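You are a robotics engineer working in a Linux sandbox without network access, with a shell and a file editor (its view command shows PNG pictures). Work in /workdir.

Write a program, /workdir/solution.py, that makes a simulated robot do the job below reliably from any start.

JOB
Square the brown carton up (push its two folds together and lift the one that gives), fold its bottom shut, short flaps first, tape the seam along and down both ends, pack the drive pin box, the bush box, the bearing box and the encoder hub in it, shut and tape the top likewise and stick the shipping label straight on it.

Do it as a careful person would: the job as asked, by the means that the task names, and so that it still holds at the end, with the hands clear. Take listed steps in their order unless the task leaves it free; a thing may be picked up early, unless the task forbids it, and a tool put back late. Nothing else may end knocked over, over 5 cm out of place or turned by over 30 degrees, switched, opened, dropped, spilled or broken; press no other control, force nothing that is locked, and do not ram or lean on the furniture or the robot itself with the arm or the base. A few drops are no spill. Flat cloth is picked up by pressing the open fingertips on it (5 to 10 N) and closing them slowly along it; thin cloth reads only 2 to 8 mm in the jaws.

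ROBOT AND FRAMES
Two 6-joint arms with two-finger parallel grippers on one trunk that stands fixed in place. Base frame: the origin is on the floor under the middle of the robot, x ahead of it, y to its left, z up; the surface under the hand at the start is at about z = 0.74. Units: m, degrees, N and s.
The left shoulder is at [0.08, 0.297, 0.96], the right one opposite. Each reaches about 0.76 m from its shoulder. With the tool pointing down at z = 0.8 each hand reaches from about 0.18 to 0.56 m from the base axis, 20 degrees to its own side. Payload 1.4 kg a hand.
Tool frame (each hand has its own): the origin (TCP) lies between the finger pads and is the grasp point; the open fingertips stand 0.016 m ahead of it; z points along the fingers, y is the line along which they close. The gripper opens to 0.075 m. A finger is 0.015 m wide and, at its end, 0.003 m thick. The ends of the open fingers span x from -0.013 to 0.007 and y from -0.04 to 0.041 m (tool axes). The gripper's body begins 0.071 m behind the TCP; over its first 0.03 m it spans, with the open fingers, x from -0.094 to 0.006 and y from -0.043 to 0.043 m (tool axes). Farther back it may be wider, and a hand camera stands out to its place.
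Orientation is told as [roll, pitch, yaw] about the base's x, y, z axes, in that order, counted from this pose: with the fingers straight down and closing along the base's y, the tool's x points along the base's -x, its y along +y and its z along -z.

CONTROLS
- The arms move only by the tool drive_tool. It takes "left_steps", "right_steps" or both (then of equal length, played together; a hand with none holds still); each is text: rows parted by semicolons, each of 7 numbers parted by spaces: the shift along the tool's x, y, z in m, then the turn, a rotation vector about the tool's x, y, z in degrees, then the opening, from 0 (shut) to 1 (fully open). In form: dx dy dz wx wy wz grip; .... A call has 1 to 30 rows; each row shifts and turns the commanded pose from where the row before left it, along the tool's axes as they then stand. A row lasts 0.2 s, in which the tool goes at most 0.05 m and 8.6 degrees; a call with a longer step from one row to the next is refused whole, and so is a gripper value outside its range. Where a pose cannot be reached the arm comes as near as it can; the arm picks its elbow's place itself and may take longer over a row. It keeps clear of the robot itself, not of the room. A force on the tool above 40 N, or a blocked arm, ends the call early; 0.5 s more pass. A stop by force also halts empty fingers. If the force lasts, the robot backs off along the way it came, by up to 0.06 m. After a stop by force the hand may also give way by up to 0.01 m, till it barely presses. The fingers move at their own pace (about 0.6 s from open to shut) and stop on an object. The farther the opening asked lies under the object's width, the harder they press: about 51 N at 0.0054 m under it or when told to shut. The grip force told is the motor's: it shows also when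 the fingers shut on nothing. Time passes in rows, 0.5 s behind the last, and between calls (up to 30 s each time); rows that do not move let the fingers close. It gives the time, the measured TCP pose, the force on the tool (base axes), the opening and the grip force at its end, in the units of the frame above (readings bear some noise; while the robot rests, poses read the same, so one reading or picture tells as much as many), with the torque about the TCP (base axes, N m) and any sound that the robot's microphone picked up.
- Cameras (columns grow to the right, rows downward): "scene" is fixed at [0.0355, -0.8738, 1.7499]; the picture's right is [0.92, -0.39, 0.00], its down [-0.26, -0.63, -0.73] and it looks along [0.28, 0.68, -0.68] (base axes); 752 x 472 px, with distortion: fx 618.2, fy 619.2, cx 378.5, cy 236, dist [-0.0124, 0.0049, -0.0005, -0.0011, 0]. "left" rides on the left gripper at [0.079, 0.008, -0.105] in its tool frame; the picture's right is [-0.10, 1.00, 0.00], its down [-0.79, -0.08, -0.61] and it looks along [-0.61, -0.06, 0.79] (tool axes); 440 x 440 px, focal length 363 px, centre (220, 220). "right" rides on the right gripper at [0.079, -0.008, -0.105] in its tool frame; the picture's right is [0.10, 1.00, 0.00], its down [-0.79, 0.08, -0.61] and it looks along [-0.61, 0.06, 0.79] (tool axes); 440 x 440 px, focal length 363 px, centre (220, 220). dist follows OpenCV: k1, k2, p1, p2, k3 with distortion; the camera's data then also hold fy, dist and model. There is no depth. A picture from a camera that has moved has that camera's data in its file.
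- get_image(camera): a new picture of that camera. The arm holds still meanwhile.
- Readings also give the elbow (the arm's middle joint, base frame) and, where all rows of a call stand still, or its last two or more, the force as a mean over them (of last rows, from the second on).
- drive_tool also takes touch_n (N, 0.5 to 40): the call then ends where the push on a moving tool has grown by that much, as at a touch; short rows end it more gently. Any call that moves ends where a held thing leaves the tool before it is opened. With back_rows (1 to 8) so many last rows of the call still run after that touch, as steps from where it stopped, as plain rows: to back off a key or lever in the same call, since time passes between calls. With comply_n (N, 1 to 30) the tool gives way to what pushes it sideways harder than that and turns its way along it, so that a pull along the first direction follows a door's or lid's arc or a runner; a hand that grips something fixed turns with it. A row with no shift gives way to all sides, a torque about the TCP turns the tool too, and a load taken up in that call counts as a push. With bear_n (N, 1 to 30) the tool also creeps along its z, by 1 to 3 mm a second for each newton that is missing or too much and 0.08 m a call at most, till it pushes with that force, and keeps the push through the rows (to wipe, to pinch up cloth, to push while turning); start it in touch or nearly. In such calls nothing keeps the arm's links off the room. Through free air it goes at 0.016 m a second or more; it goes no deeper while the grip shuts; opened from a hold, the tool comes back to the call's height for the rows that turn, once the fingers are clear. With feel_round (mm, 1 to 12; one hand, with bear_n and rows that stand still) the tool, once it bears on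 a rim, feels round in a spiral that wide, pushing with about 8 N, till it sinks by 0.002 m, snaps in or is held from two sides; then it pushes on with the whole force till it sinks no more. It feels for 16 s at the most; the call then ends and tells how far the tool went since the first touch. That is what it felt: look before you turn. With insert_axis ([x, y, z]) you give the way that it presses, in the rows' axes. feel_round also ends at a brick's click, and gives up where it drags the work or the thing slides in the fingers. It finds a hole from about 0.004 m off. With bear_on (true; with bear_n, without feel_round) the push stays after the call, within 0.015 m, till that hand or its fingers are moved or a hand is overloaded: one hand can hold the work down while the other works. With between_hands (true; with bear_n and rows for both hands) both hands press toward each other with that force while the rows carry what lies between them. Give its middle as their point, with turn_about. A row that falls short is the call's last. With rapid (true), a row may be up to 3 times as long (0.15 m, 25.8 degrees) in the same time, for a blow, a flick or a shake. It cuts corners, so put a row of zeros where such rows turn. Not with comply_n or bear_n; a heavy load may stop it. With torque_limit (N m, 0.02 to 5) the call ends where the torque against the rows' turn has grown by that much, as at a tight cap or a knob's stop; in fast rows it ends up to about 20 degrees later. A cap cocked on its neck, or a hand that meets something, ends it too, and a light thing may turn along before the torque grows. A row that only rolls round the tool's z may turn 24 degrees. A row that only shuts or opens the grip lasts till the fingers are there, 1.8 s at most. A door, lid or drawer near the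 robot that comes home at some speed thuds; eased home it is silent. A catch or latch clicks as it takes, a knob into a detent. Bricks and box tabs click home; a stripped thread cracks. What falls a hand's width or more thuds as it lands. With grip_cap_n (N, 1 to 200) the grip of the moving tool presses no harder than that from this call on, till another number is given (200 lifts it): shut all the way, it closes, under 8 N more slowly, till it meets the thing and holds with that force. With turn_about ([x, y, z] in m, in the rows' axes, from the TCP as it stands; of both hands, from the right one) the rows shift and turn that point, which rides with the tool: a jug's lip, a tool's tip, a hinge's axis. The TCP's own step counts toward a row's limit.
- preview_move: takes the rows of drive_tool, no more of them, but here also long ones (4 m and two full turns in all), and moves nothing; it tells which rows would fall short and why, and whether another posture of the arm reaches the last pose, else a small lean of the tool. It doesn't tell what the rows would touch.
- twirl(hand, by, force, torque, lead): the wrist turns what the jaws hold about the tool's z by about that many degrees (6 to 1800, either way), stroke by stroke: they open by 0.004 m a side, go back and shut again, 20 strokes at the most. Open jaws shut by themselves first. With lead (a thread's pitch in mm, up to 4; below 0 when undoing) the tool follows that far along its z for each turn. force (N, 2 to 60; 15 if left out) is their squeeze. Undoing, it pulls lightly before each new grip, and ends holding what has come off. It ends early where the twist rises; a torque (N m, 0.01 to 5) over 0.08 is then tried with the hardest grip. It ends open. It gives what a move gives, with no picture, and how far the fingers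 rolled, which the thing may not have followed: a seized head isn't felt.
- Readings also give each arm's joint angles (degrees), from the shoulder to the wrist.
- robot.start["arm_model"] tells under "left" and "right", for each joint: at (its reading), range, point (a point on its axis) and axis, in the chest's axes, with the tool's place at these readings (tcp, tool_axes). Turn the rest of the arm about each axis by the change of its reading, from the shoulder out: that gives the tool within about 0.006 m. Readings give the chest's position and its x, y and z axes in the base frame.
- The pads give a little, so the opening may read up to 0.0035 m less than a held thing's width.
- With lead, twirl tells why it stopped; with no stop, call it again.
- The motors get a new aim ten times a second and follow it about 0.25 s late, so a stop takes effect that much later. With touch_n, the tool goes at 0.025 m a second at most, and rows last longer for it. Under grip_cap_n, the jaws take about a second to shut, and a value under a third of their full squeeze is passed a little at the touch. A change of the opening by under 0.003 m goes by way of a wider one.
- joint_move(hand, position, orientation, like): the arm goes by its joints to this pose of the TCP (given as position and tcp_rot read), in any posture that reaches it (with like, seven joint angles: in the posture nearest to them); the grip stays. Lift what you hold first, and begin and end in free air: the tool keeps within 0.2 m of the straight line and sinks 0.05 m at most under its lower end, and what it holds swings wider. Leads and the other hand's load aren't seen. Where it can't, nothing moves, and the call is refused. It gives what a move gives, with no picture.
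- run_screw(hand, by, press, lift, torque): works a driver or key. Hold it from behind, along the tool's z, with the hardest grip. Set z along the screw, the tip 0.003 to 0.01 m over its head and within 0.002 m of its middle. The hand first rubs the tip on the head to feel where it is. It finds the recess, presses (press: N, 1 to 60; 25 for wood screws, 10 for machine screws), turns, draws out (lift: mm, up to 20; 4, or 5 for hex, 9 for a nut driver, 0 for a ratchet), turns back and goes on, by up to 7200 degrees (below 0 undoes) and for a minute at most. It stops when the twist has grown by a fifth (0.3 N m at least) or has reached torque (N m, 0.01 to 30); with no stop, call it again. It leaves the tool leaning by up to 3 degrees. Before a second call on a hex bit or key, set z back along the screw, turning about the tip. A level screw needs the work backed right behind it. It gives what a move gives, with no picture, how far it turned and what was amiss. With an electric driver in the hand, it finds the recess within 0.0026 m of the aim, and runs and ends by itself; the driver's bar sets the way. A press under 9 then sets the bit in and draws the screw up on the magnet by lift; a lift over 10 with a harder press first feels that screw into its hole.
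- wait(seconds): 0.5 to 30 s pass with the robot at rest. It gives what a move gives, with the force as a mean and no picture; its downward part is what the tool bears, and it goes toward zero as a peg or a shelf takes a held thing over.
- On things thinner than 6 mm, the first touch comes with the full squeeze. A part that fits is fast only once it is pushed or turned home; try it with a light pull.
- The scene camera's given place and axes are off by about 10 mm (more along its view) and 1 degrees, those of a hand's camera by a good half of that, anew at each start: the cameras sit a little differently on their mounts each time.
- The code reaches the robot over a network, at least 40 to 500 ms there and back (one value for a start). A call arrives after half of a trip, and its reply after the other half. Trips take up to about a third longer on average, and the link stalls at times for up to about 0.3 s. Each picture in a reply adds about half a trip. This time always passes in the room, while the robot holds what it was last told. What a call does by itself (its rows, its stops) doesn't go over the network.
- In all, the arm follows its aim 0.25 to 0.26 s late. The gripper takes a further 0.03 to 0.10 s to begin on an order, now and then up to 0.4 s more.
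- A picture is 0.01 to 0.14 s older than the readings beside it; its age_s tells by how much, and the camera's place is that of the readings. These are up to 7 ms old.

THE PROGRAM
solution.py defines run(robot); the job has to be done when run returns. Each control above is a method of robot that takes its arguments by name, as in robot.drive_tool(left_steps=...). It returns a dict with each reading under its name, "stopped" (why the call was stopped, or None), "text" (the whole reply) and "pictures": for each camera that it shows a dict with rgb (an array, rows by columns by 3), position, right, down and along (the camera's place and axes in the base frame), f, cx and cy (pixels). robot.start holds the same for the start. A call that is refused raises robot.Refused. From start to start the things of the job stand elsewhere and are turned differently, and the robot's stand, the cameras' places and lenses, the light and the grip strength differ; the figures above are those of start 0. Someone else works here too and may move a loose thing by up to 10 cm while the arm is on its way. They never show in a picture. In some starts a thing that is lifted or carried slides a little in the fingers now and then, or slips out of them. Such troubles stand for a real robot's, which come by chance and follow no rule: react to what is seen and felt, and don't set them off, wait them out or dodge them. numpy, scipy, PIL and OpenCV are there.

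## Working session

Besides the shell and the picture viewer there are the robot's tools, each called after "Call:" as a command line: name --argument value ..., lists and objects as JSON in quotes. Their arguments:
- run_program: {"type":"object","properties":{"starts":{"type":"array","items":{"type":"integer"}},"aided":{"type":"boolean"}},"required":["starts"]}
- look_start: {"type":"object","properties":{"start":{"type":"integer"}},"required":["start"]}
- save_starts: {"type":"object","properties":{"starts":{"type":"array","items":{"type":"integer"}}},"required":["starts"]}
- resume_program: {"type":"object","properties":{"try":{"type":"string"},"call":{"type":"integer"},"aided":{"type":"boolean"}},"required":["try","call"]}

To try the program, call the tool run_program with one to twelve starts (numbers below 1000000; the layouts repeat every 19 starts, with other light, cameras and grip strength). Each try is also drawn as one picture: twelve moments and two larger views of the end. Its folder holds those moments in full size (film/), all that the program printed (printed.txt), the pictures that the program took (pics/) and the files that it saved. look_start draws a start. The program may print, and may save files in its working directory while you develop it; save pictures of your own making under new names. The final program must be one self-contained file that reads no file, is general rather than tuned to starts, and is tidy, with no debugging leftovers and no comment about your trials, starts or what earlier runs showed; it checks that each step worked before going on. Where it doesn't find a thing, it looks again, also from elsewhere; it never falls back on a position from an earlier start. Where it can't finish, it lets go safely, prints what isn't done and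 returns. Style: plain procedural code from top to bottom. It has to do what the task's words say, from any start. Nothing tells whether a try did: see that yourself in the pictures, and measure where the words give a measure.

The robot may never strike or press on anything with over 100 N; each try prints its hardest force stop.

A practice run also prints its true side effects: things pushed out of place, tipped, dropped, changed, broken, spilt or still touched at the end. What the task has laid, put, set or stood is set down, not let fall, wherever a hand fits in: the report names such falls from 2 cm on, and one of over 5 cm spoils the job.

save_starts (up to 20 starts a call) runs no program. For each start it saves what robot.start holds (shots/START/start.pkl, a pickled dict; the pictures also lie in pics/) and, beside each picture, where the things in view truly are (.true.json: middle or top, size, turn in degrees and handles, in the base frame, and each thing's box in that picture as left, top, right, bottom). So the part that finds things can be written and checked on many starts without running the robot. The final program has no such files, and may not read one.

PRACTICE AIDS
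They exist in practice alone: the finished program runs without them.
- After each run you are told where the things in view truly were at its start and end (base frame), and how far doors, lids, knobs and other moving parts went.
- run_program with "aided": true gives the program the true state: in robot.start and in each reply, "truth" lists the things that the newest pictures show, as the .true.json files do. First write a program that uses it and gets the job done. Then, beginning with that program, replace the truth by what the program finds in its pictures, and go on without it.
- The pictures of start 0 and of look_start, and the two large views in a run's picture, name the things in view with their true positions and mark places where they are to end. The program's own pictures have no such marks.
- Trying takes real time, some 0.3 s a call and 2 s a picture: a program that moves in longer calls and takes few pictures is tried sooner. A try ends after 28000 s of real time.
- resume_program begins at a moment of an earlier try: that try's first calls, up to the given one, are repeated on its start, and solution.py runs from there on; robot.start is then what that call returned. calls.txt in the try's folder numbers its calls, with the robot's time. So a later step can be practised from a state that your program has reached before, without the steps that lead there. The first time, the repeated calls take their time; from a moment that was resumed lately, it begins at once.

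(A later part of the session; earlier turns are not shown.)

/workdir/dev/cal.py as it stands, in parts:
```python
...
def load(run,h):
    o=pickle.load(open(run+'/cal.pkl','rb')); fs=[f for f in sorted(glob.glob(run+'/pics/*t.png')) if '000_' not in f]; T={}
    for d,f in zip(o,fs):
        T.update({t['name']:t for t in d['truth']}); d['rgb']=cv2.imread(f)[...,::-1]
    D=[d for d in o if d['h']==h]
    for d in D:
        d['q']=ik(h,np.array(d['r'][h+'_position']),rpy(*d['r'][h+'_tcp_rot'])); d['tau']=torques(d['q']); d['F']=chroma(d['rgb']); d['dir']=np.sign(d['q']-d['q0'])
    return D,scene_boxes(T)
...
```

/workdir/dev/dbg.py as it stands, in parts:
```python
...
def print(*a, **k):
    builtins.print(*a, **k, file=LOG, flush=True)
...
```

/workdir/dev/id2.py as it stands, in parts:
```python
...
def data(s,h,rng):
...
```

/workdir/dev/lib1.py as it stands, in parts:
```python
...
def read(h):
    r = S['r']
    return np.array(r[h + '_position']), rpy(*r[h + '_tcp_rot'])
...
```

```bash
cd /workdir; cat dev/gun.py dev/p1.py dev/p2.py dev/p3.py dev/f13.py
```

```text
ROLLER = np.array([0.141, -0.050, 0.0])
def gun_grasp(beta, xg=-0.065, zg=-0.006):
    return np.array([xg, -0.019, zg]), frame([np.sin(np.radians(beta)), 0, -np.cos(np.radians(beta))], x=[-1, 0, -0.001])
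def gun_pose(P, d, e):
    c, s = np.cos(np.radians(e)), np.sin(np.radians(e)); Z = np.array([0, 0, 1.0])
    x, y = -c * d - s * Z, c * Z - s * d; G = np.column_stack([x, y, np.cross(x, y)])
    return np.array(P) - G @ ROLLER, G
def gun_tool(g, grasp):
    return g[0] + g[1] @ grasp[0], g[1] @ grasp[1]
L, W, H, FLAP = 0.24, 0.17, 0.101, 0.086
def tip(P, R, at, push=None):
    return P - R @ at, R, push, at
def pick(h, p, R):
    swing_to({h: (p + 0.09 * Z, R)}, {h: 1.0}); drive({h: [(p + 0.02 * Z, R)]}); drive({h: [(p, R)]}, step=0.01); grip(h, 0)
def hold_gun(grasp):
    S['load']['right'] = (3.9, grasp[1].T @ (vec(0.02, 0, 0) - grasp[0]))
def park_gun():
    g0 = (vec(0.394, -0.513, 0.769), rz(5)); a = gun_grasp(0, -0.06)
    p, R = gun_tool(g0, a); pick('right', p, R); hold_gun(a)
    go(right=(p + 0.04 * Z, R), step=0.015)
    g1 = (vec(0.35, -0.62, 0.769), rz(30))
    p, R = gun_tool(g1, a); go(right=(p + 0.04 * Z, R)); go(right=(p + 0.004 * Z, R), step=0.01); S['load']['right'] = (0, Z); go(right=(p, R)); grip('right', 1)
    go(right=(p + 0.1 * Z, R)); S['gun'] = g1; TR['red tape gun'] = dict(centre=g1[0], yaw=30)
MOUNT = {'left': (vec(0.079, 0.008, -0.105), frame(vec(-0.61, -0.06, 0.79), x=vec(-0.10, 1, 0))), 'right': (vec(0.079, -0.008, -0.105), frame(vec(-0.61, 0.06, 0.79), x=vec(0.10, 1, 0)))}
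def view_pose(h, eye, target, spins=range(-180, 180, 15)):
    m, M = MOUNT[h]; best = []
    for spin in spins:
        R = frame(np.subtract(target, eye), x=Y + 0.001 * X) @ rz(spin) @ M.T; p = eye - R @ m
        best.append((margin(h, p, R), spin, p, R))
    return max(best, key=lambda b: b[:2])[2:]
OUT = {'left': 1, 'right': -1}
EDGE = {h: vec(-0.002, -0.003 * OUT[h], 0.016) for h in HANDS}
def both(f, **k):
    return drive({h: f(h) for h in HANDS}, **k)
def lean(C, h, roll, pitch=0):
    return C @ rpy(-OUT[h] * roll, pitch, 0)
def span():
    return norm(point('left', EDGE['left']) - point('right', EDGE['right']))
def square(c, yaw):
    C = rz(yaw); n, e = C[:, 0], -C[:, 1]
    o = vec(c[0], c[1], TABLE) - 0.01 * n
    A, B = o - 0.12 * e, o + 0.29 * e
    le = lambda P, r, F=None: tip(P, lean(C, 'left', r), EDGE['left'], F)
    ri = lambda P, r, F=None, pitch=0: tip(P, lean(C, 'right', r, pitch), EDGE['right'], F)
    swing_to({'left': le(A - 0.01 * e + 0.1 * Z, 5)[:2], 'right': ri(B + 0.055 * e + 0.1 * Z, 12)[:2]}, {'left': 0, 'right': 0})
    go(le(A - 0.01 * e + 0.012 * Z, 5), ri(B + 0.055 * e + 0.014 * Z, 12), step=0.025)
    drive({'left': [le(A - 0.01 * e + 0.001 * Z, 5), le(A + 0.035 * e + 0.001 * Z, 12)], 'right': [ri(B + 0.055 * e + 0.005 * Z, 12)] * 2}, step=0.01)
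    A, B = A + 0.035 * e, B + 0.035 * e
    go(le(A, 12, -4 * Z + 23 * e), ri(B + 0.005 * Z, 12, -23 * e), step=0.007); d0 = span()
    go(right=ri(B - 0.003 * e + 0.035 * Z, 12, -23 * e), step=0.005); ang('pop')
    def corners(th, al):
        a = 0.242 * (-e * np.cos(np.radians(al)) + Z * np.sin(np.radians(al))); b = 0.172 * (e * np.cos(np.radians(th - al)) + Z * np.sin(np.radians(th - al)))
        return a, b
    K = A + 0.24 * e + 0.004 * Z
    a, b = corners(14, 0); go(le(A, 12, -3 * Z + 7 * e), ri(K + b - 0.003 * Z, 14, -7 * e), step=0.012)
    a, b = corners(40, 0); go(le(A, 14, -2 * Z + 5 * e), ri(K + b - 0.004 * Z, 25, -5 * unit(b - a)), step=0.015); ang('%.3f %.3f' % (d0, span()))
    mid = A + 0.19 * e
    paths = {h: [] for h in HANDS}
    for th, al, r in [(55, 6, 22), (70, 15, 35), (90, 25, 45), (105, 32, 45), (120, 38, 45), (135, 43, 45), (140, 44, 45)]:
        a, b = corners(th, al); K = mid - (a + b) @ e / 2 * e + 0.004 * Z; d = unit(b - a)
        paths['left'].append(le(K + a - 0.003 * Z, r, 4 * d)); paths['right'].append(ri(K + b - 0.004 * Z, 35, -4 * d))
    drive(paths, step=0.015, hold=3); ang('%.3f' % span())
    paths = {h: [] for h in HANDS}
    for th, al in [(130, 35), (115, 22), (100, 10), (92, 0)]:
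        a, b = corners(th, al); K = mid - (a + b) @ e / 2 * e + 0.004 * Z; d = unit(b - a)
        paths['left'].append(le(K + a - 0.001 * Z, 40, 2 * d)); paths['right'].append(ri(K + b - 0.004 * Z, 35, -2 * d))
    drive(paths, step=0.02)
    go(le(K + a - 0.025 * e + 0.005 * Z, 35), ri(K + b + 0.06 * e - 0.01 * Z, 38, None, -15), step=0.012)
    go(le(K + a - 0.04 * e + 0.03 * Z, 40), ri(K + b + 0.09 * e - 0.04 * Z, 40, None, -35))
    return K - 0.112 * e + 0.085 * Z + 0.01 * n
def tip_over(c0, yaw0, c1, yaw1):
    def at(h, c, yaw, pitch, off=0.0, force=0):
        C = rz(yaw); out = OUT[h] * C[:, 1]
        return tip(c + (0.123 + off) * out, lean(C, h, 30, pitch + {'left': -70, 'right': -80}[h]), EDGE[h], -force * out)
    swing_to({h: at(h, c0 + 0.06 * Z, yaw0, 20, 0.045)[:2] for h in HANDS}, {h: 0 for h in HANDS})
    both(lambda h: [at(h, c0, yaw0, 0, 0.025)])
    both(lambda h: [at(h, c0, yaw0, 0, 0, 8)], step=0.01); ang('clamped %.3f' % span())
    high = lambda t: vec(*(c0 + (c1 - c0) * t)[:2], TABLE + 0.175)
    both(lambda h: [at(h, high(t), yaw0 + (yaw1 - yaw0) * t, 90 * t, 0, 8) for t in np.linspace(0, 1, 10)], step=0.02, swing=5); ang('turned %.3f' % span())
    both(lambda h: [at(h, c1 - 0.003 * Z, yaw1, 90, 0, 8)], step=0.01)
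    both(lambda h: [at(h, c1, yaw1, 90, 0.03)], step=0.012)
def short_flaps(c, yaw, top):
    C = rz(yaw)
    def at(h, a, r=0.062, off=0.0, force=0, g=0.075):
        out = OUT[h] * C[:, 1]; s, k = np.sin(np.radians(a)), np.cos(np.radians(a)); normal = k * out + s * Z
        P = vec(c[0], c[1], top - 0.004) - 0.02 * C[:, 0] + 0.12 * out + r * (k * Z - s * out) + (0.004 + off) * normal
        return tip(P, lean(C, h, np.interp(a, (0, 90), (25, 20)), np.interp(a, (0, 90), (-25, -5))), vec(-0.002, -OUT[h] * (g / 2 + 0.003 * (a < 100)), 0.016), -force * normal)
    both(lambda h: [at(h, -20, off=0.01)], grips={h: 1 for h in HANDS})
    for a0 in (0, 30, 60, 90):
        both(lambda h: [at(h, a, force=min(6, a / 10)) for a in np.linspace(a0, a0 + 30, 4)], step=0.012); ang('a%d' % (a0 + 30))
    both(lambda h: [at(h, 135, 0.055, force=6)], step=0.012); ang('135'); show('')
    for a, g in ((150, 0.045), (160, 0.032), (163, 0.026)):
        both(lambda h: [at(h, a, 0.05, g=g, force=2)], grips={h: g / 0.075 for h in HANDS}, step=0.006, hold=1); ang('a%d' % a); show('')
    scene()
    both(lambda h: [at(h, 135, 0.05)], grips={h: 1 for h in HANDS}, step=0.008)
    both(lambda h: [at(h, 100), at(h, 60), at(h, 0, 0.09, 0.03)], step=0.025); ang()
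def true_pose():
    scene(); t = TR['brown carton']; T = tr(S['img'])
    for a, b in (('left wall', 'right wall'), ('brown carton', 'back wall')):
        if a in T and b in T: return (np.array(T[a]['centre']) + T[b]['centre']) / 2, wrap(t['yaw'], 180) % 180 - 90
    yaw = wrap(t['yaw'], 180) % 180 - 90; k = [n for n in ('right wall', 'left wall') if n in T][0]
    return np.array(T[k]['centre']) + (0.122 if k == 'right wall' else -0.122) * rz(yaw)[:, 1], yaw
def sideways(C, tilt, dip=50):
    return C @ ry(-tilt) @ frame(vec(0, -np.cos(np.radians(dip)), -np.sin(np.radians(dip))), y=X)
def long_flaps(c, yaw, top):
    C = rz(yaw); n = C[:, 0]
    def at(h, a, r=0.062, off=0.0, force=0):
        out = -OUT[h] * n; s, k = np.sin(np.radians(a)), np.cos(np.radians(a)); normal = k * out + s * Z
        P = vec(c[0], c[1], top - 0.002) + (0.055 if h == 'left' else 0.02) * C[:, 1] + 0.085 * out + r * (k * Z - s * out) + (0.004 + off) * normal
        if h == 'left':
            return tip(P, sideways(C, 20), vec(0.004, 0.003, 0.016), -force * normal)
        return tip(P, lean(C, h, 35, np.interp(a, (0, 60), (-12, -12))), vec(0.006, 0, 0.016), -force * normal)
    lift = lambda w, dz: (w[0] + dz * Z, w[1])
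    side = lambda h, w: (w[0] + 0.13 * OUT[h] * C[:, 1] + (h == "right") * 0.03 * C[:, 1], w[1] if h == "left" else lean(C, h, 35, -25))
    swing_to({h: side(h, at(h, 0, off=0.035)) for h in HANDS}, {h: 0 for h in HANDS}); both(lambda h: [at(h, 0, off=0.03)]); scene()
    for a0 in (0, 30, 60):
        both(lambda h: [at(h, a, force=min(6, a / 9) + (a > 85) * 2) for a in np.linspace(a0, a0 + 30, 4)], step=0.012); ang('a%d' % (a0 + 30)); show('')
    w = at('left', 90); P = w[0] + w[1] @ w[3]; g = 0.045; near = vec(0.004, 0.003 - g / 2, 0.016)
    go(left=tip(P, w[1], near, -8 * Z), grips={'left': g / 0.075}, step=0.008, hold=2); ang()
    go(left=tip(P + g / 2 * n, sideways(C, 0), vec(0.004, 0, 0.016), -15 * Z), step=0.006, swing=3); ang(); show('')
    drive({'right': [at('right', 90, off=0.03), at('right', 90, off=0.07)]}); scene()
DIP = 36
def across(C, a, dip=DIP):
    return C @ ry(a) @ frame(vec(0, -np.cos(np.radians(dip)), -np.sin(np.radians(dip))), y=X)
def clamp(h, c, yaw, a=0.0, off=0.0, force=0):
    roll = S.get('roll', 30)
    C = rz(yaw); out = OUT[h] * C[:, 1]
    if h == 'left':
        return tip(c + (0.124 + off) * out, across(C, a), vec(-0.01, 0, 0.016), -force * out)
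    return tip(c + (0.124 + off) * out, lean(C, h, roll, -50), EDGE[h], -force * out)
def tip_over(c0, yaw0, c1, yaw1, sign=1):
    swing_to({h: clamp(h, c0 + 0.03 * Z, yaw0, -50 * sign, 0.06)[:2] for h in HANDS}, {'left': 1, 'right': 0})
    both(lambda h: [clamp(h, c0, yaw0, -50 * sign, 0.025)])
    both(lambda h: [clamp(h, c0, yaw0, -50 * sign, 0, 8)], step=0.01); ang('clamped'); show('')
    high = lambda t: vec(*(c0 + (c1 - c0) * t)[:2], TABLE + 0.175)
    both(lambda h: [clamp(h, high(t), yaw0 + (yaw1 - yaw0) * t, (90 * t - 50) * sign, 0, 8) for t in np.linspace(0, 1, 10)], step=0.02, swing=5); scene('turned')
    both(lambda h: [clamp(h, c1 - 0.002 * Z, yaw1, 40 * sign, 0, 8)], step=0.01)
    both(lambda h: [clamp(h, c1, yaw1, 40 * sign, 0.03)], step=0.012)
def slide(c0, yaw0, c1, yaw1):
    swing_to({h: clamp(h, c0 + 0.06 * Z, yaw0, 0, 0.06)[:2] for h in HANDS}, {'left': 1, 'right': 0})
    both(lambda h: [clamp(h, c0, yaw0, 0, 0.025)])
    both(lambda h: [clamp(h, c0, yaw0, 0, 0, 8)], step=0.01)
    both(lambda h: [clamp(h, c1 + 0.005 * Z, yaw1, 0, 0, 8), clamp(h, c1, yaw1, 0, 0, 8)], step=0.012, swing=3)
    both(lambda h: [clamp(h, c1, yaw1, 0, 0.03)], step=0.012)
    both(lambda h: [clamp(h, c1 + 0.1 * Z, yaw1, 0, 0.05)])
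PAR = dict(sl=(-10, -10), sr=(-42, -22), r0=(30, 22))
def short_flaps(c, yaw, top):
    C = rz(yaw)
    def at(h, a, r=0.062, off=0.0, force=0, g=0.075):
        out = OUT[h] * C[:, 1]; s, k = np.sin(np.radians(a)), np.cos(np.radians(a)); normal = k * out + s * Z
        P = vec(c[0], c[1], top - 0.004) - 0.012 * C[:, 0] + 0.12 * out + r * (k * Z - s * out) + (0.004 + off) * normal
        return tip(P, lean(C, h, np.interp(a, (0, 90), (PAR['r0'][h == 'right'], 20)), np.interp(a, (0, 90), PAR['s' + h[0]])), vec(-0.002, -OUT[h] * (g / 2 + 0.003 * (a < 100)), 0.016), -force * normal)
    def back(off, force=0):
        return tip(vec(c[0], c[1], top - 0.018) - 0.012 * C[:, 0] - (0.124 + off) * C[:, 1], lean(C, 'right', 25, -35), vec(-0.002, 0.0405, 0.016), force * C[:, 1])
    go(at('left', -20, off=0.01), back(0.025), {h: 1 for h in HANDS})
    drive({'left': [at('left', a, force=min(6, a / 4)) for a in (0, 10, 20)], 'right': [back(0, min(6, a / 4)) for a in (0, 10, 20)]}, step=0.012)
    for h in HANDS:
        angles = np.linspace(0 if h == 'right' else 30, 120, 10); paths = {h: [at(h, a, force=min(6, a / 4)) for a in angles] + [at(h, 135, 0.055, force=6)]}
        if h == 'left': paths['right'] = [back(0, 6 * max(0, np.cos(np.radians(a)))) for a in angles] + [back(0.002)]
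        else: drive({h: [back(0.02), at(h, -20, off=0.01)]}, step=0.025)
        drive(paths, step=0.012); scene('135')
        for a, g in ((150, 0.045), (160, 0.032), (165, 0.023)):
            drive({h: [at(h, a, 0.05, g=g, force=2)]}, {h: g / 0.075}, step=0.006, hold=1)
        scene('pinch'); show('')
    both(lambda h: [at(h, 135, 0.05)], grips={h: 1 for h in HANDS}, step=0.008)
    both(lambda h: [at(h, 100), at(h, 60), at(h, 0, 0.075, 0.02)], step=0.025); ang()
def long_flaps(c, yaw, top):
    C = rz(yaw); n, d = C[:, 0], C[:, 1]; o = vec(c[0], c[1], top)
    def at(h, a, off=0.0, force=0):
        out = OUT[h] * n; s, k = np.sin(np.radians(a)), np.cos(np.radians(a)); normal = k * out + s * Z
        P = o - 0.002 * Z + (0.042 if h == 'left' else 0.015) * d + 0.085 * out + np.interp(a, (45, 90), (0.068, 0.062)) * (k * Z - s * out) + (0.004 + off) * normal
        if h == 'left':
            return tip(P, across(C, 20, 45), vec(0.004, -0.0405, 0.016), -force * normal)
        return tip(P, lean(C, h, 25, -35), vec(-0.008, 0, 0.016), -force * normal)
    shifted = lambda w, v: (w[0] + v, w[1])
    def back(off, force=0):
        return tip(o - 0.036 * Z + 0.022 * d - (0.089 + off) * n, C @ rx(38) @ rpy(0, -53, 0), vec(-0.01, 0, 0.016), force * n)
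    go(shifted(at('left', 0, 0.03), 0.11 * d), shifted(back(0.03), 0.04 * Z - 0.2 * d), grips={'left': 1, 'right': 1}); go(at('left', 0, 0.025), back(0.02)); scene()
    angles = np.linspace(0, 90, 10); need = lambda a: min(8, a / 2.5)
    drive({'left': [at('left', a, 0, need(a) + (a > 85) * 8) for a in angles], 'right': [back(0, need(a) * np.cos(np.radians(a))) for a in angles]}, step=0.012); scene('far'); show('')
    go(right=back(0.02)); go(right=at('right', 0, 0.025), grips={'right': 0}, step=0.025)
    w = at('left', 90, 0, 16)
    drive({'right': [at('right', a, 0, need(a) + (a > 85) * 4) for a in angles], 'left': [(w[0], w[1], w[2] - need(a) * np.cos(np.radians(a)) * n, w[3]) for a in angles]}, step=0.012); scene('near'); show('')
    def straddle(u, z, force=0):
        return tip(o + 0.055 * d + u * n + z * Z, across(C, 0, 45), vec(0.004, 0, 0.016), -force * Z)
    go(left=straddle(0.06, 0.01, 4), step=0.008, swing=4)
    go(left=straddle(0.03, 0.008, 4), step=0.01); scene()
    go(left=straddle(0, 0.008, 2), grips={'left': 0.6}, step=0.01)
    go(left=straddle(0, 0.002, 16), step=0.006)
    drive({'right': [at('right', 90, 0.03), shifted(at('right', 90, 0.07), -0.08 * d)]}); scene('held')
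def take_gun():
    b = gun_grasp(20, -0.055); b = (b[0], b[1] @ rz(180)); S['b'] = b
    p, R = gun_tool(S['gun'], b); swing_to({'right': (p + 0.17 * Z, R)}); pick('right', p, R); hold_gun(b)
    go(right=(p + 0.04 * Z, R), step=0.015); go(right=(p + 0.17 * Z, R))
def tape(c, yaw, top):
    C = rz(yaw); n, d = C[:, 0], C[:, 1]; o = vec(c[0], c[1], top); b = S['b']; at = b[1].T @ (ROLLER - b[0])
    def Wp(s, z, e, along=0.0, down=0.0):
        return (*gun_tool(gun_pose(o + s * d + z * Z, d, e), b), along * d - down * Z, at)
    def roller(): return (point('right', at) - o) @ C
    def say(tag):
        print(tag, 't%.0f' % S['reply']['time_s'], 'roller', (roller() * 1000).round(), 'gap', gap('right'))
    def roll(ws, step=0.008): drive({'right': [Wp(*w) for w in ws]}, step=step, swing=3)
    swing_to({'right': Wp(-0.2, -0.02, 86)[:2]}); go(right=Wp(-0.155, -0.06, 86), step=0.02); say('near')
    roll([(-0.136, -0.06, 86, 6)], 0.006); say('press')
    roll([(-0.136, -0.012, 86, 6), (-0.136, 0.0, 86, 4)]); say('up')
    roll([(-0.133, 0.010, 86, 2), (-0.122, 0.015, 86, 0.5, 1)], 0.005); say('corner')
    roll([(-0.116, 0.014, 85, 0, 5), (-0.105, 0.014, 84, 0, 7)], 0.005); say('on')
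    roll([(-0.04, 0.014, 78, 0, 8)], 0.01); say('top'); scene()
    p, R = S['goal']['left']; Rh = C @ frame(rz(-130) @ vec(np.cos(0.5), 0, -np.sin(0.5)), x=-Z) @ rz(-55); P = o + 0.065 * n + 0.085 * d; k = vec(0.003, 0, 0.016)
    go(left=(p + 0.025 * Z, R), step=0.015); go(left=tip(P + 0.03 * Z, Rh, k), grips={'left': 0}); go(left=tip(P + 0.003 * Z, Rh, k, -12 * Z), step=0.01); scene('hold'); show('', ['left'])
    roll([(s, 0.014, np.interp(s, (-0.04, 0.1), (78, 42)), 0, 7) for s in np.linspace(-0.02, 0.1, 7)], 0.01); say('far')
    far_end(Wp, roller, roll, say)
def far_end(Wp, roller, roll, say):
    roll([(0.116, 0.014, 41, 0, 4), (0.124, 0.013, 40, 0, 2)]); say('edge'); s = 0.132
    for _ in range(6):
        roll([(s, 0.009, 40, 0, 0.8)], 0.004); say('over')
        if roller()[2] < 0.006: break
        s += 0.004
    s += 0.004
    roll([(s + 0.002, -0.002, 39), (s + 0.002, -0.014, 38)], 0.005); say('below')
    roll([(s, -0.016, 38, -2)], 0.006); say('touch'); s = roller()[1]
    roll([(s, -0.016, 38, -5)], 0.006); say('press')
    roll([(s, -0.06, 38, -5)], 0.006); say('down')
    roll([(s + 0.005, -0.06, 40), (s + 0.03, -0.05, 55)], 0.01); roll([(s + 0.055, 0.045, 75)], 0.015); say('away')
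    p, R = S['goal']['left']; go(left=(p + 0.03 * Z, R), step=0.015); swing_to({'left': HOME['left']}, {'left': 1})
    roll([(0, 0.06, 86), (-0.2, 0.04, 86)], 0.04)
HOME = {'left': (vec(0.3, 0.38, 0.98), rpy(0, -10, 20)), 'right': (vec(0.3, -0.5, 0.98), rpy(0, -10, -20))}
def put_gun(g):
    p, R = gun_tool(g, S['b']); swing_to({'right': (p + 0.17 * Z, R)}); go(right=(p + 0.03 * Z, R)); go(right=(p + 0.004 * Z, R), step=0.01)
    S['load']['right'] = (0, Z); go(right=(p, R)); grip('right', 1); go(right=(p + 0.15 * Z, R)); S['gun'] = g
SIZES = {'drive pin box': (0.075, 0.042, 0.03), 'bush box': (0.075, 0.05, 0.03), 'bearing box': (0.052, 0.052, 0.02), 'encoder hub': (0.054, 0.054, 0.026)}
PLACES = {'drive pin box': (0.036, 0, 16), 'bush box': (-0.027, 0, 0), 'bearing box': (-0.027, 0.03, 0), 'encoder hub': (0.036, 0.03, 5)}
def part_tool(name, xy, yaw, z=TABLE):
    R = rpy(0, 0, yaw); return vec(xy[0], xy[1], z + (0.021 if name == 'bearing box' else 0.028)) + 0.004 * R[:, 0], R
def rate(h, p, R, obstacles):
    m = min(margin(h, p, R), margin(h, p + 0.07 * Z, R))
    if m < 0: return -9
    B = arm_balls(h, p, R, 0.075)
    return min(1, m / 15, self_gap(h, B) / 0.02, *[box_gap(B, o) / 0.012 for o in obstacles]) + m / 1000
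def plan_grasp(h, name, xy, yaw, obstacles):
    return max((rate(h, *part_tool(name, xy, yaw + a), obstacles), yaw + a) for a in np.arange(0, 360, {'bearing box': 90, 'encoder hub': 15}.get(name, 180)))
def carry_up(h, name, p, R, z):
    swing_to({h: (p + 0.1 * Z, R)}, {h: 1.0}); go(**{h: (p + 0.03 * Z, R)}); go(**{h: (p, R)}, step=0.01); grip(h, 0); print('grasp', name, h, gap(h))
    S['load'][h] = (1.5, 0 * Z); go(**{h: (p + 0.03 * Z, R)}, step=0.015)
def release(h, p, R):
    go(**{h: (p + 0.012 * Z, R)}, step=0.03); go(**{h: (p + 0.002 * Z, R)}, step=0.005); S['load'][h] = (0, Z)
    grip(h, min(1, (gap(h) + 0.009) / 0.075)); go(**{h: (p + 0.04 * Z, R)}, step=0.015)
def pack(name, c, yaw, left):
    C = rz(yaw); scene(); t = TR[name]; xy, a = vec(*t['centre'][:2]), t['yaw']
    obstacles = [(vec(c[0], c[1], TABLE + 0.094), C, vec(0.089, 0.124, 0.094))] + [(np.array(TR[n]['centre']), rz(TR[n]['yaw']), np.array(TR[n]['size']) / 2) for n in left + ['label feeder', 'shipping label'] if n != name and n in TR]
    score, g = plan_grasp('right', name, xy, a, obstacles); print(name, xy, a, score, g)
    if score < 0.9:
        score, g = plan_grasp('left', name, xy, a, obstacles); p, R = part_tool(name, xy, g)
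        spots = [(min(plan_grasp('right', name, (x, y), b, obstacles)[0], rate('left', *part_tool(name, (x, y), b), obstacles), min(box_gap(np.array([[x, y, TABLE + 0.015, 0.047]]), o) for o in obstacles) / 0.012), x, y, b) for x in (0.25, 0.28, 0.31, 0.34, 0.37) for y in (-0.08, -0.06, -0.04, -0.02, 0.0, 0.03, 0.06, 0.09) for b in (-90, -60, -30, 0, 20)]
        score, x, y, a = max(spots); xy = vec(x, y); print('relay', score, xy, a)
        swing_to({'right': HOME['right']}); carry_up('left', name, p, R, 0); go(left=(p + 0.06 * Z, R))
        p, R = part_tool(name, xy, a); swing_to({'left': (p + 0.06 * Z, R)}); release('left', p, R); go(left=(p + 0.1 * Z, R)); swing_to({'left': HOME['left']})
        TR[name] = dict(TR[name], centre=[x, y, t['centre'][2]], yaw=a); scene(); t = TR[name]; xy, a = vec(*t['centre'][:2]), t['yaw']
        score, g = plan_grasp('right', name, xy, a, obstacles)
    p, R = part_tool(name, xy, g); u, z, roll = PLACES[name]
    q, Q = part_tool(name, c[:2] + u * C[:2, 0], yaw - 90, TABLE + 0.006 + z); k = vec(*(c[:2] + (u - 0.021) * C[:2, 0]), TABLE + 0.006 + z); T = turn(-roll * C[:, 1]); q, Q = k + T @ (q - k), T @ Q; high = lambda p, R: (vec(p[0], p[1], 0.97), R)
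    over = (vec(*(ROOT + (p - ROOT) * min(1, 0.34 / norm((p - ROOT)[:2])))[:2], 0.97), R)
    swing_to({'right': over}); carry_up('right', name, p, R, 0); go(right=(p + 0.1 * Z, R)); swing_to({'right': over}); swing_to({'right': high(q, Q)})
    release('right', q, Q); go(right=high(q, Q)); scene(); print(name, (np.array(TR[name]['centre']) - vec(c[0], c[1], TABLE)) @ C, TR[name]['yaw'], TR[name]['tilt']); TR.pop(name) if 'runs_dry' in os.getcwd() else snap('right')
def label_tool(P, yaw, dip):
    C = rz(yaw); return tip(P, frame(C @ ry(dip) @ X, x=C[:, 1]), vec(-0.002, 0, 0.016))[:2]
def lab(tag):
    scene(); t = TR['shipping label']; print(tag, t['centre'], t['yaw'], t['tilt'], t.get('foot_top_z'))
def label(c, cyaw):
    t = TR['shipping label']; yaw = t['yaw'] + 90; C = rz(yaw); n = C[:, 0]; e = np.array(t['centre']) - 0.057 * n
    swing_to({'left': label_tool(e - 0.04 * n + 0.05 * Z, yaw, 35)}, {'left': 0.3}); go(left=label_tool(e - 0.02 * n + 0.004 * Z, yaw, 28), step=0.02)
    go(left=label_tool(e + 0.015 * n, yaw, 28), step=0.008); grip('left', 0)
    drive({'left': [label_tool(e + 0.015 * n + 0.05 * Z, yaw, 28), label_tool(e - 0.01 * n + 0.13 * Z, yaw, 28)]}, step=0.008); lab('up')
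    yaw = cyaw - 90; C = rz(yaw); n = C[:, 0]; E = vec(c[0], c[1], TABLE + 0.109) + rz(cyaw) @ vec(-0.042, -0.025, 0)
    arc = lambda a, r: label_tool(E - r * (C @ ry(a) @ X), yaw, 28)
    w = arc(48, 0.097); swing_to({'left': (w[0] + 0.03 * Z, w[1])}); go(left=w, step=0.008); lab('touch')
    drive({'left': [arc(a, 0.097) for a in (40, 30, 20, 10, 4)]}, step=0.006); lab('down')
    R = rz(cyaw) @ rpy(12, -10, 0); dab = lambda s, z, f=0: tip(E - s * n + z * Z, R, vec(-0.002, 0, 0.016), -f * Z)
    swing_to({'right': dab(0.01, 0.05)[:2]}, {'right': 0.4})
    def dabs(ss): drive({'right': [w for s in ss for w in (dab(s, 0.012), dab(s, -0.003, 6), dab(s, -0.003, 6), dab(s, 0.012))]}, step=0.007)
    dabs((0.01, 0.03)); go(right=dab(0.03, -0.003, 6), step=0.007); lab('press'); show('')
    grip('left', 0.15); go(left=arc(4, 0.135), step=0.005); w = arc(4, 0.16); go(left=(w[0] + 0.06 * Z, w[1])); lab('off'); swing_to({'left': HOME['left']}, {'left': 1})
    dabs((0.03, 0.05, 0.07, 0.088, 0.105)); go(right=dab(0.105, 0.07)); swing_to(HOME, {'left': 1, 'right': 1}); lab('end')
def run(robot):
    ck = first = dev_begin(robot); top = TABLE + 0.188; S['obst'] = {}; dry = 'runs_dry' in os.getcwd()
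    spot, Y1, aside = vec(0.40, -0.19, 0), 31, vec(0.37, -0.28, 0)
    get = lambda s=spot: (s, Y1 if s is spot else 12) if dry else true_pose()
    flat = lambda c, z: vec(c[0], c[1], TABLE + z)
    if ck == 'short':
        c, yaw = get(); print(c, yaw); long_flaps(c, yaw, top); take_gun(); ck = 'gun'; checkpoint('gun')
    if ck == 'gun':
        c, yaw = get(); print(c, yaw); tape(c, yaw, top); put_gun(S['gun']); swing_to({'right': HOME['right']}); ck = 'taped'; checkpoint(ck)
    if ck == 'taped':
        c, yaw = get(); print(c, yaw)
        tip_over(flat(c, 0.123), yaw, flat(aside, 0.089), 12); scene()
        tip_over(flat(aside, 0.089), 12, flat(aside, 0.068), 12); scene()
        both(lambda h: [clamp(h, flat(aside, 0.17), 12, 20, 0.05)]); swing_to(HOME); ck = 'upright'; checkpoint(ck)
    top = TABLE + 0.105
    if ck == 'upright':
        c, yaw = get(aside); print(c, yaw); left = list(SIZES)
        for name in list(left):
            pack(name, c, yaw, left); left.remove(name)
        swing_to(HOME); ck = 'packed'; checkpoint(ck)
    if ck == 'packed':
        c, yaw = get(aside); print(c, yaw); slide(flat(c, 0.07), yaw, flat(spot, 0.07), Y1)
        c, yaw = get(); print(c, yaw); short_flaps(c, yaw, top); ck = 'short2'; checkpoint(ck)
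    if ck == 'short2':
        c, yaw = get(); print(c, yaw); long_flaps(c, yaw, top); take_gun(); ck = 'gun2'; checkpoint(ck)
    if ck == 'gun2':
        c, yaw = get(); print(c, yaw); tape(c, yaw, top); put_gun(S['gun']); swing_to({'right': HOME['right']}); ck = 'taped2'; checkpoint(ck); scene()
    if ck == 'taped2':
        c, yaw = get(); print(c, yaw); label(c, yaw)
        swing_to({'left': view_pose('left', vec(0.29, 0.12, 0.95), vec(0.33, -0.1, 0.82))}); snap('left')
```

```bash
cd /workdir; cat dev/truth.py dev/clear.py dry.py; python3 - <<'P'
import pickle
d=pickle.load(open('runs/042_start0/data.pkl','rb'))
for k,v in d['TR'].items(): print(k,v)
print([(p['h'],p['tag']) for p in d['pics']]); print({k:v for k,v in d['pics'][0]['pic'].items() if k!='rgb'})
P
```

```text
import json,glob
def truth(n):
    T={}
    for f in glob.glob(f'/workdir/shots/{n}/pics/*.true.json'):
        for t in json.load(open(f))['things']: T[t['name']]=t
    return T
def hand_balls(gap):
    b = []
    for s in (-1, 1):
        for z, t in ((0.015, 0.003), (0.0, 0.006), (-0.015, 0.009), (-0.03, 0.016), (-0.045, 0.023), (-0.06, 0.03), (-0.075, 0.03)):
            b += [(0.005, s * gap / 2, z, 0.001), (0.005, s * (gap / 2 + t), z, 0.001)]
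        for x, z, t in ((-0.01, 0.015, 0.003), (-0.021, 0.003, 0.005), (-0.032, -0.01, 0.007), (-0.044, -0.023, 0.01), (-0.055, -0.035, 0.013), (-0.078, -0.052, 0.018), (-0.1, -0.062, 0.022), (-0.05, -0.065, 0.03)):
            b += [(x, s * gap / 2, z, 0.001), (x, s * (gap / 2 + t), z, 0.001)]
    b += [(x, y, -0.083, 0.013) for x in (-0.088, -0.065, -0.04, -0.01) for y in (-0.033, 0, 0.033)]
    b += [(-0.044, 0, z, 0.031) for z in (-0.11, -0.13, -0.15, -0.17, -0.185)]
    b += [(x, 0, -0.125, 0.009) for x in (0.0, 0.02, 0.04, 0.06)] + [(0.086, 0, -0.118, 0.02)]
    return np.array(b)
def arm_balls(h, p, R, gap=0.0):
    q = ik(h, p, R)
    if q is None: return None
    b = hand_balls(gap); b[:, :3] = b[:, :3] @ R.T + p
    _, _, (p1, p2, p3, p4, p5, _), ax = chain(q); up4 = -ax[4]; up3 = rz(q[0]) @ ry(q[1] + q[2] - 90)[:, 2]
    c = [(*(p5 + 0.065 * up4), 0.04), (*((p4 + p5) / 2 + 0.04 * up4), 0.035), (*p4, 0.038), (*p3, 0.05)]
    c += [(*(p4 + t * (p3 + 0.06 * up3 - p4)), 0.035) for t in np.linspace(0.15, 1, 6)]
    c += [(*(p2 + t * (p3 - p2)), 0.04) for t in np.linspace(0.2, 0.8, 4)]
    c = np.array(c); c[:, :3] = ((c[:, :3] - ROOT) @ FOOT[h][1].T + ROOT + FOOT[h][0]) @ SIDE[h]
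    if h == 'right' and S['load'][h][0] > 3 and 'b' in S:
        G = R @ S['b'][1].T; o = p - G @ S['b'][0]
        g = np.array([(x, -0.019, 0, 0.018) for x in (-0.14, -0.11, -0.08, -0.04)] + [(0.035 + 0.03 * np.cos(a), 0.008 + 0.03 * np.sin(a), 0, 0.03) for a in np.arange(6) * 1.047] + [(0.09, -0.025, z, 0.012) for z in (-0.02, 0.02)] + [(0.138, -0.046, z, 0.012) for z in (-0.02, 0.02)])
        g[:, :3] = g[:, :3] @ G.T + o
        return np.vstack([b, c[:4], g, c[4:]])
    return np.vstack([b, c])
NH = len(hand_balls(0))
def box_gap(balls, box):
    c, R, half = box
    d = np.abs((balls[:, :3] - c) @ R) - half
    g = np.linalg.norm(np.maximum(d, 0), axis=1) + np.minimum(d.max(axis=1), 0) - balls[:, 3]
    return g.min()
def balls_gap(a, b):
    return (np.linalg.norm(a[:, None, :3] - b[None, :, :3], axis=2) - a[:, None, 3] - b[None, :, 3]).min()
PLATE = (vec(0.0, 0.0, 0.87), np.eye(3), vec(0.125, 0.40, 0.027))
def self_gap(h, b):
    sh = np.array([[*(SIDE[h] @ vec(0.075, -0.3, z)), 0.045] for z in (0.92, 0.96)])
    return min(box_gap(b[:NH + 3], PLATE), balls_gap(b[:NH + 3], sh), balls_gap(b[:NH], b[-4:]))
def room():
    o = dict(S.get('obst', {}))
    for n, t in TR.items():
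        if n in ('drive pin box', 'bush box', 'bearing box', 'encoder hub', 'label feeder', 'shipping label') and 'size' in t:
            o[n] = (np.array(t['centre']), rz(t['yaw']), np.array(t['size']) / 2)
    t = TR.get('red tape gun')
    if t and S['load']['right'][0] < 3:
        o['roll'] = (t['centre'] + rz(t['yaw']) @ vec(0.035, 0.008, 0), rz(t['yaw']), vec(0.048, 0.048, 0.026))
    return o
def check_clear(paths, grips):
    worst = {}
    for k in range(len(list(paths.values())[0])):
        B = {}
        for h in HANDS:
            w = paths[h][k] if h in paths else S['goal'][h]
            B[h] = arm_balls(h, w[0], w[1], 0.075 * (grips or {}).get(h, S['grip'][h]))
        if any(b is None for b in B.values()): continue
        g = {'arms': balls_gap(B['left'], B['right']) - 0.012}
        for h in paths:
            g[h + ' self'] = self_gap(h, B[h]) - 0.005
            g[h + ' table'] = (B[h][:, 2] - B[h][:, 3]).min() - TABLE + 0.003
            for n, box in room().items(): g[h + ' ' + n] = box_gap(B[h], box) - 0.003
        for n, v in g.items():
            if v < worst.get(n, (0,))[0]: worst[n] = (v, k)
    if worst: print('HIT call', S['robot'].n + 1, {n: int(v[0] * 1000) for n, v in worst.items()})
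# dry run of solution.py on an ideal fake robot: python3 dry.py START [ckfile]
import sys,os,pickle,json,glob,runpy,numpy as np,traceback
from scipy.spatial.transform import Rotation as Ro
n=int(sys.argv[1]); st=pickle.load(open(f'/workdir/shots/{n%19}/start.pkl','rb'))
T={}
for f in glob.glob(f'/workdir/shots/{n%19}/pics/*.true.json'):
    for t in json.load(open(f))['things']: T[t['name']]=t
T.setdefault('red tape gun',dict(name='red tape gun',centre=[.394,-.513,.769],yaw=5.0,tilt=0))
st['truth']=list(T.values())
os.makedirs('/workdir/runs_dry/x',exist_ok=True); os.chdir('/workdir/runs_dry/x')
g=runpy.run_path('/workdir/solution.py'); G=g['run'].__globals__
class R:
    class Refused(Exception): pass
    def __init__(s):
        s.start=st; s.t=0; s.P={h:(np.array(st[h+'_position']),g['rpy'](*st[h+'_tcp_rot'])) for h in('left','right')}; s.g={'left':1,'right':1}
    def rep(s):
        r=dict(st,time_s=s.t,stopped=None,text='')
        for h,(p,Q) in s.P.items():
            r[h+'_position']=list(p); r[h+'_tcp_rot']=list(Ro.from_matrix(Q@np.diag([-1,1,-1.])).as_euler('xyz',degrees=True)); r[h+'_finger_gap']=max(.075*s.g[h],float(os.environ.get('GAP',0)))
            q=g['solve'](*g['mirror'](h,p,Q))
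            if q is not None: r[h+'_joint angles']=[q[0],q[1],0,*q[2:]]
        return r
    def drive_tool(s,left_steps=None,right_steps=None,**k):
        for h,t in(('left',left_steps),('right',right_steps)):
            if not t: continue
            rows=[np.array(r.split(),float) for r in t.split(';')]; assert len(rows)<=30
            for r in rows:
                assert np.linalg.norm(r[:3])<=.05 and np.linalg.norm(r[3:6])<=8.6 and 0<=r[6]<=1,r
                p,Q=s.P[h]; s.P[h]=(p+Q@r[:3],Q@g['turn'](r[3:6])); s.g[h]=r[6]
        s.t+=.2*len(rows)+.8; return s.rep()
    def joint_move(s,**k): return s.rep()
    def wait(s,seconds): s.t+=seconds; return s.rep()
    def get_image(s,camera): s.t+=.4; return s.rep()
r=R()
if len(sys.argv)>2:
    d=pickle.load(open(os.path.join('/workdir',sys.argv[2]),'rb'))
    def db(robot):
        G['begin'](G['Counter'](robot)); G['tr'](); G['S'].update(d['S']); G['TR'].update(d['TR']); r.P=dict(d['S']['sent']); r.g=dict(d['S']['grip']); st['truth']=list(G['TR'].values()); G['S']['reply']=r.rep(); return d['name']
    G['dev_begin']=db
try: g['run'](r); print('dry ok t=%.0f'%r.t)
except Exception: traceback.print_exc(limit=-4)
print(''.join(l[:200] for l in open('log.txt') if 'MARGIN' in l or 'HIT' in l or 'skip' in l)[:2500])
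brown carton {'name': 'brown carton', 'centre': [0.345, -0.048, 0.742], 'size': [0.24, 0.101, 0.004], 'yaw': -71.0, 'tilt': 0, 'foot_top_z': [0.74, 0.743]}
drive pin box {'name': 'drive pin box', 'centre': [0.302, 0.175, 0.755], 'size': [0.075, 0.042, 0.03], 'yaw': -6.0, 'tilt': 0, 'foot_top_z': [0.74, 0.77]}
inside {'name': 'brown carton inside', 'top': [0.303, -0.063, 0.828], 'size': [0.228, 0.158], 'yaw': -71.0}
bush box {'name': 'bush box', 'centre': [0.252, 0.314, 0.755], 'size': [0.075, 0.05, 0.03], 'yaw': -110.0, 'tilt': 0, 'foot_top_z': [0.74, 0.77]}
bearing box {'name': 'bearing box', 'centre': [0.332, 0.352, 0.75], 'size': [0.052, 0.052, 0.02], 'yaw': -7.0, 'tilt': 0, 'foot_top_z': [0.74, 0.76]}
encoder hub {'name': 'encoder hub', 'centre': [0.418, 0.201, 0.753], 'size': [0.054, 0.054, 0.026], 'yaw': -116.0, 'tilt': 0, 'foot_top_z': [0.74, 0.766]}
shipping label {'name': 'shipping label', 'centre': [0.508, 0.146, 0.815], 'size': [0.076, 0.114, 0.0], 'yaw': -85.0, 'tilt': 0, 'foot_top_z': [0.814, 0.816]}
left bottom flap {'name': 'brown carton left bottom flap', 'centre': [0.249, -0.045, 0.749], 'handles': [[0.225, -0.082, 0.75]], 'moves': 'turns', 'axis': [0.33, -0.94, 0.03], 'pivot': [0.29, -0.031, 0.749], 'now': 0.0, 'shut_open': [90.0, 0.0]}
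left wall {'name': 'brown carton left wall', 'centre': [0.334, -0.015, 0.749], 'moves': 'turns', 'axis': [-0.94, -0.33, 0.0], 'pivot': [0.362, -0.096, 0.75], 'now': 2.0, 'shut_open': [90.0, 0.0]}
front bottom flap {'name': 'brown carton front bottom flap', 'centre': [0.257, -0.079, 0.742], 'handles': [[0.211, -0.054, 0.742]], 'moves': 'turns', 'axis': [-0.33, 0.94, 0.0], 'pivot': [0.297, -0.065, 0.742], 'now': 0.0, 'shut_open': [90.0, 0.0]}
left top flap {'name': 'brown carton left top flap', 'centre': [0.419, 0.014, 0.749], 'handles': [[0.451, 0.026, 0.749]], 'moves': 'turns', 'axis': [-0.33, 0.94, -0.03], 'pivot': [0.378, 0.0, 0.749], 'now': 0.0, 'shut_open': [90.0, 0.0]}
front top flap {'name': 'brown carton front top flap', 'centre': [0.434, -0.017, 0.742], 'handles': [[0.467, -0.006, 0.742]], 'moves': 'turns', 'axis': [0.33, -0.94, 0.0], 'pivot': [0.393, -0.032, 0.742], 'now': 0.0, 'shut_open': [90.0, 0.0]}
back bottom flap {'name': 'brown carton back bottom flap', 'centre': [0.313, -0.24, 0.752], 'handles': [[0.293, -0.288, 0.752]], 'moves': 'turns', 'axis': [0.33, -0.94, 0.0], 'pivot': [0.354, -0.226, 0.752], 'now': 0.0, 'shut_open': [90.0, 0.0]}
back wall {'name': 'brown carton back wall', 'centre': [0.401, -0.209, 0.752], 'moves': 'turns', 'axis': [-0.94, -0.33, 0.0], 'pivot': [0.441, -0.322, 0.75], 'now': 178.0, 'shut_open': [90.0, 0.0]}
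label feeder {'name': 'label feeder', 'centre': [0.533, 0.148, 0.777], 'size': [0.12, 0.118, 0.075], 'yaw': -85.0, 'tilt': 0, 'foot_top_z': [0.74, 0.815]}
right bottom flap {'name': 'brown carton right bottom flap', 'centre': [0.328, -0.272, 0.745], 'handles': [[0.286, -0.257, 0.744]], 'moves': 'turns', 'axis': [-0.33, 0.94, -0.03], 'pivot': [0.369, -0.257, 0.745], 'now': -0.0, 'shut_open': [90.0, 0.0]}
right wall {'name': 'brown carton right wall', 'centre': [0.413, -0.242, 0.745], 'moves': 'turns', 'axis': [-0.94, -0.33, 0.0], 'pivot': [0.385, -0.162, 0.743], 'now': 2.0, 'shut_open': [90.0, 0.0]}
back top flap {'name': 'brown carton back top flap', 'centre': [0.49, -0.178, 0.752], 'handles': [[0.523, -0.166, 0.752]], 'moves': 'turns', 'axis': [-0.33, 0.94, 0.0], 'pivot': [0.449, -0.192, 0.752], 'now': 0.0, 'shut_open': [90.0, 0.0]}
right top flap {'name': 'brown carton right top flap', 'centre': [0.498, -0.212, 0.745], 'handles': [[0.531, -0.201, 0.745]], 'moves': 'turns', 'axis': [0.33, -0.94, 0.03], 'pivot': [0.457, -0.226, 0.745], 'now': -0.0, 'shut_open': [90.0, 0.0]}
red tape gun {'name': 'red tape gun', 'centre': [0.392, -0.431, 0.769], 'size': [0.307, 0.125, 0.058], 'yaw': 23.0, 'tilt': 0, 'foot_top_z': [0.74, 0.798], 'handles': [[0.312, -0.483, 0.769]]}
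leaflet {'name': 'leaflet', 'centre': [0.689, -0.194, 0.873], 'size': [0.42, 0.193, 0.265], 'yaw': -90.0, 'tilt': 0, 'foot_top_z': [0.74, 1.005]}
[('right', 'survey'), ('right', 'survey'), ('right', 'survey'), ('right', 'survey'), ('right', 'survey'), ('scene', 'survey'), ('left', 'survey'), ('left', 'survey'), ('left', 'survey'), ('left', 'survey'), ('left', 'encoder hub'), ('left', 'drive pin box'), ('right', 'red tape gun'), ('left', 'shipping label')]
{'position': array([ 0.2563, -0.1607,  1.0542]), 'right': array([-0.154 ,  0.9871,  0.0439]), 'down': array([0.9326, 0.1304, 0.3365]), 'along': array([ 0.3264,  0.0928, -0.9406]), 'f': 363.0, 'cx': 220.0, 'cy': 220.0, 'age_s': 0.097}
```

```bash
cd /workdir; cat > dev/vz.py <<'P'
# offline helpers: montage, data loading
import pickle,glob,cv2,numpy as np
def data(run,n): return pickle.load(open(f'/workdir/runs/{run:03d}_start{n}/data.pkl','rb'))
def mont(ims,cols,sc=1.0,out='a',size=440):
    o=[]
    for im in ims:
        if im.ndim==2: im=np.dstack([im]*3)
        if im.dtype!=np.uint8: im=np.clip(im*255,0,255).astype(np.uint8)
        k=size*sc/max(im.shape[:2]); im=cv2.resize(im,None,fx=k,fy=k,interpolation=cv2.INTER_AREA if k<1 else cv2.INTER_CUBIC)
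        c=np.zeros((int(size*sc)+1,int(size*sc)+1,3),np.uint8); c[:im.shape[0],:im.shape[1]]=im; o.append(c)
    while len(o)%cols: o.append(o[0]*0)
    cv2.imwrite(f'/workdir/v/{out}.png',np.vstack([np.hstack(o[i:i+cols]) for i in range(0,len(o),cols)])[:,:,::-1])
P
OMP_NUM_THREADS=1 timeout 60 python3 - <<'P'
exec(open('dev/vz.py').read())
d=data(42,3); mont([p['pic']['rgb'] for p in d['pics'][:12]],4,0.95)
P
```

```text
(no output)
```

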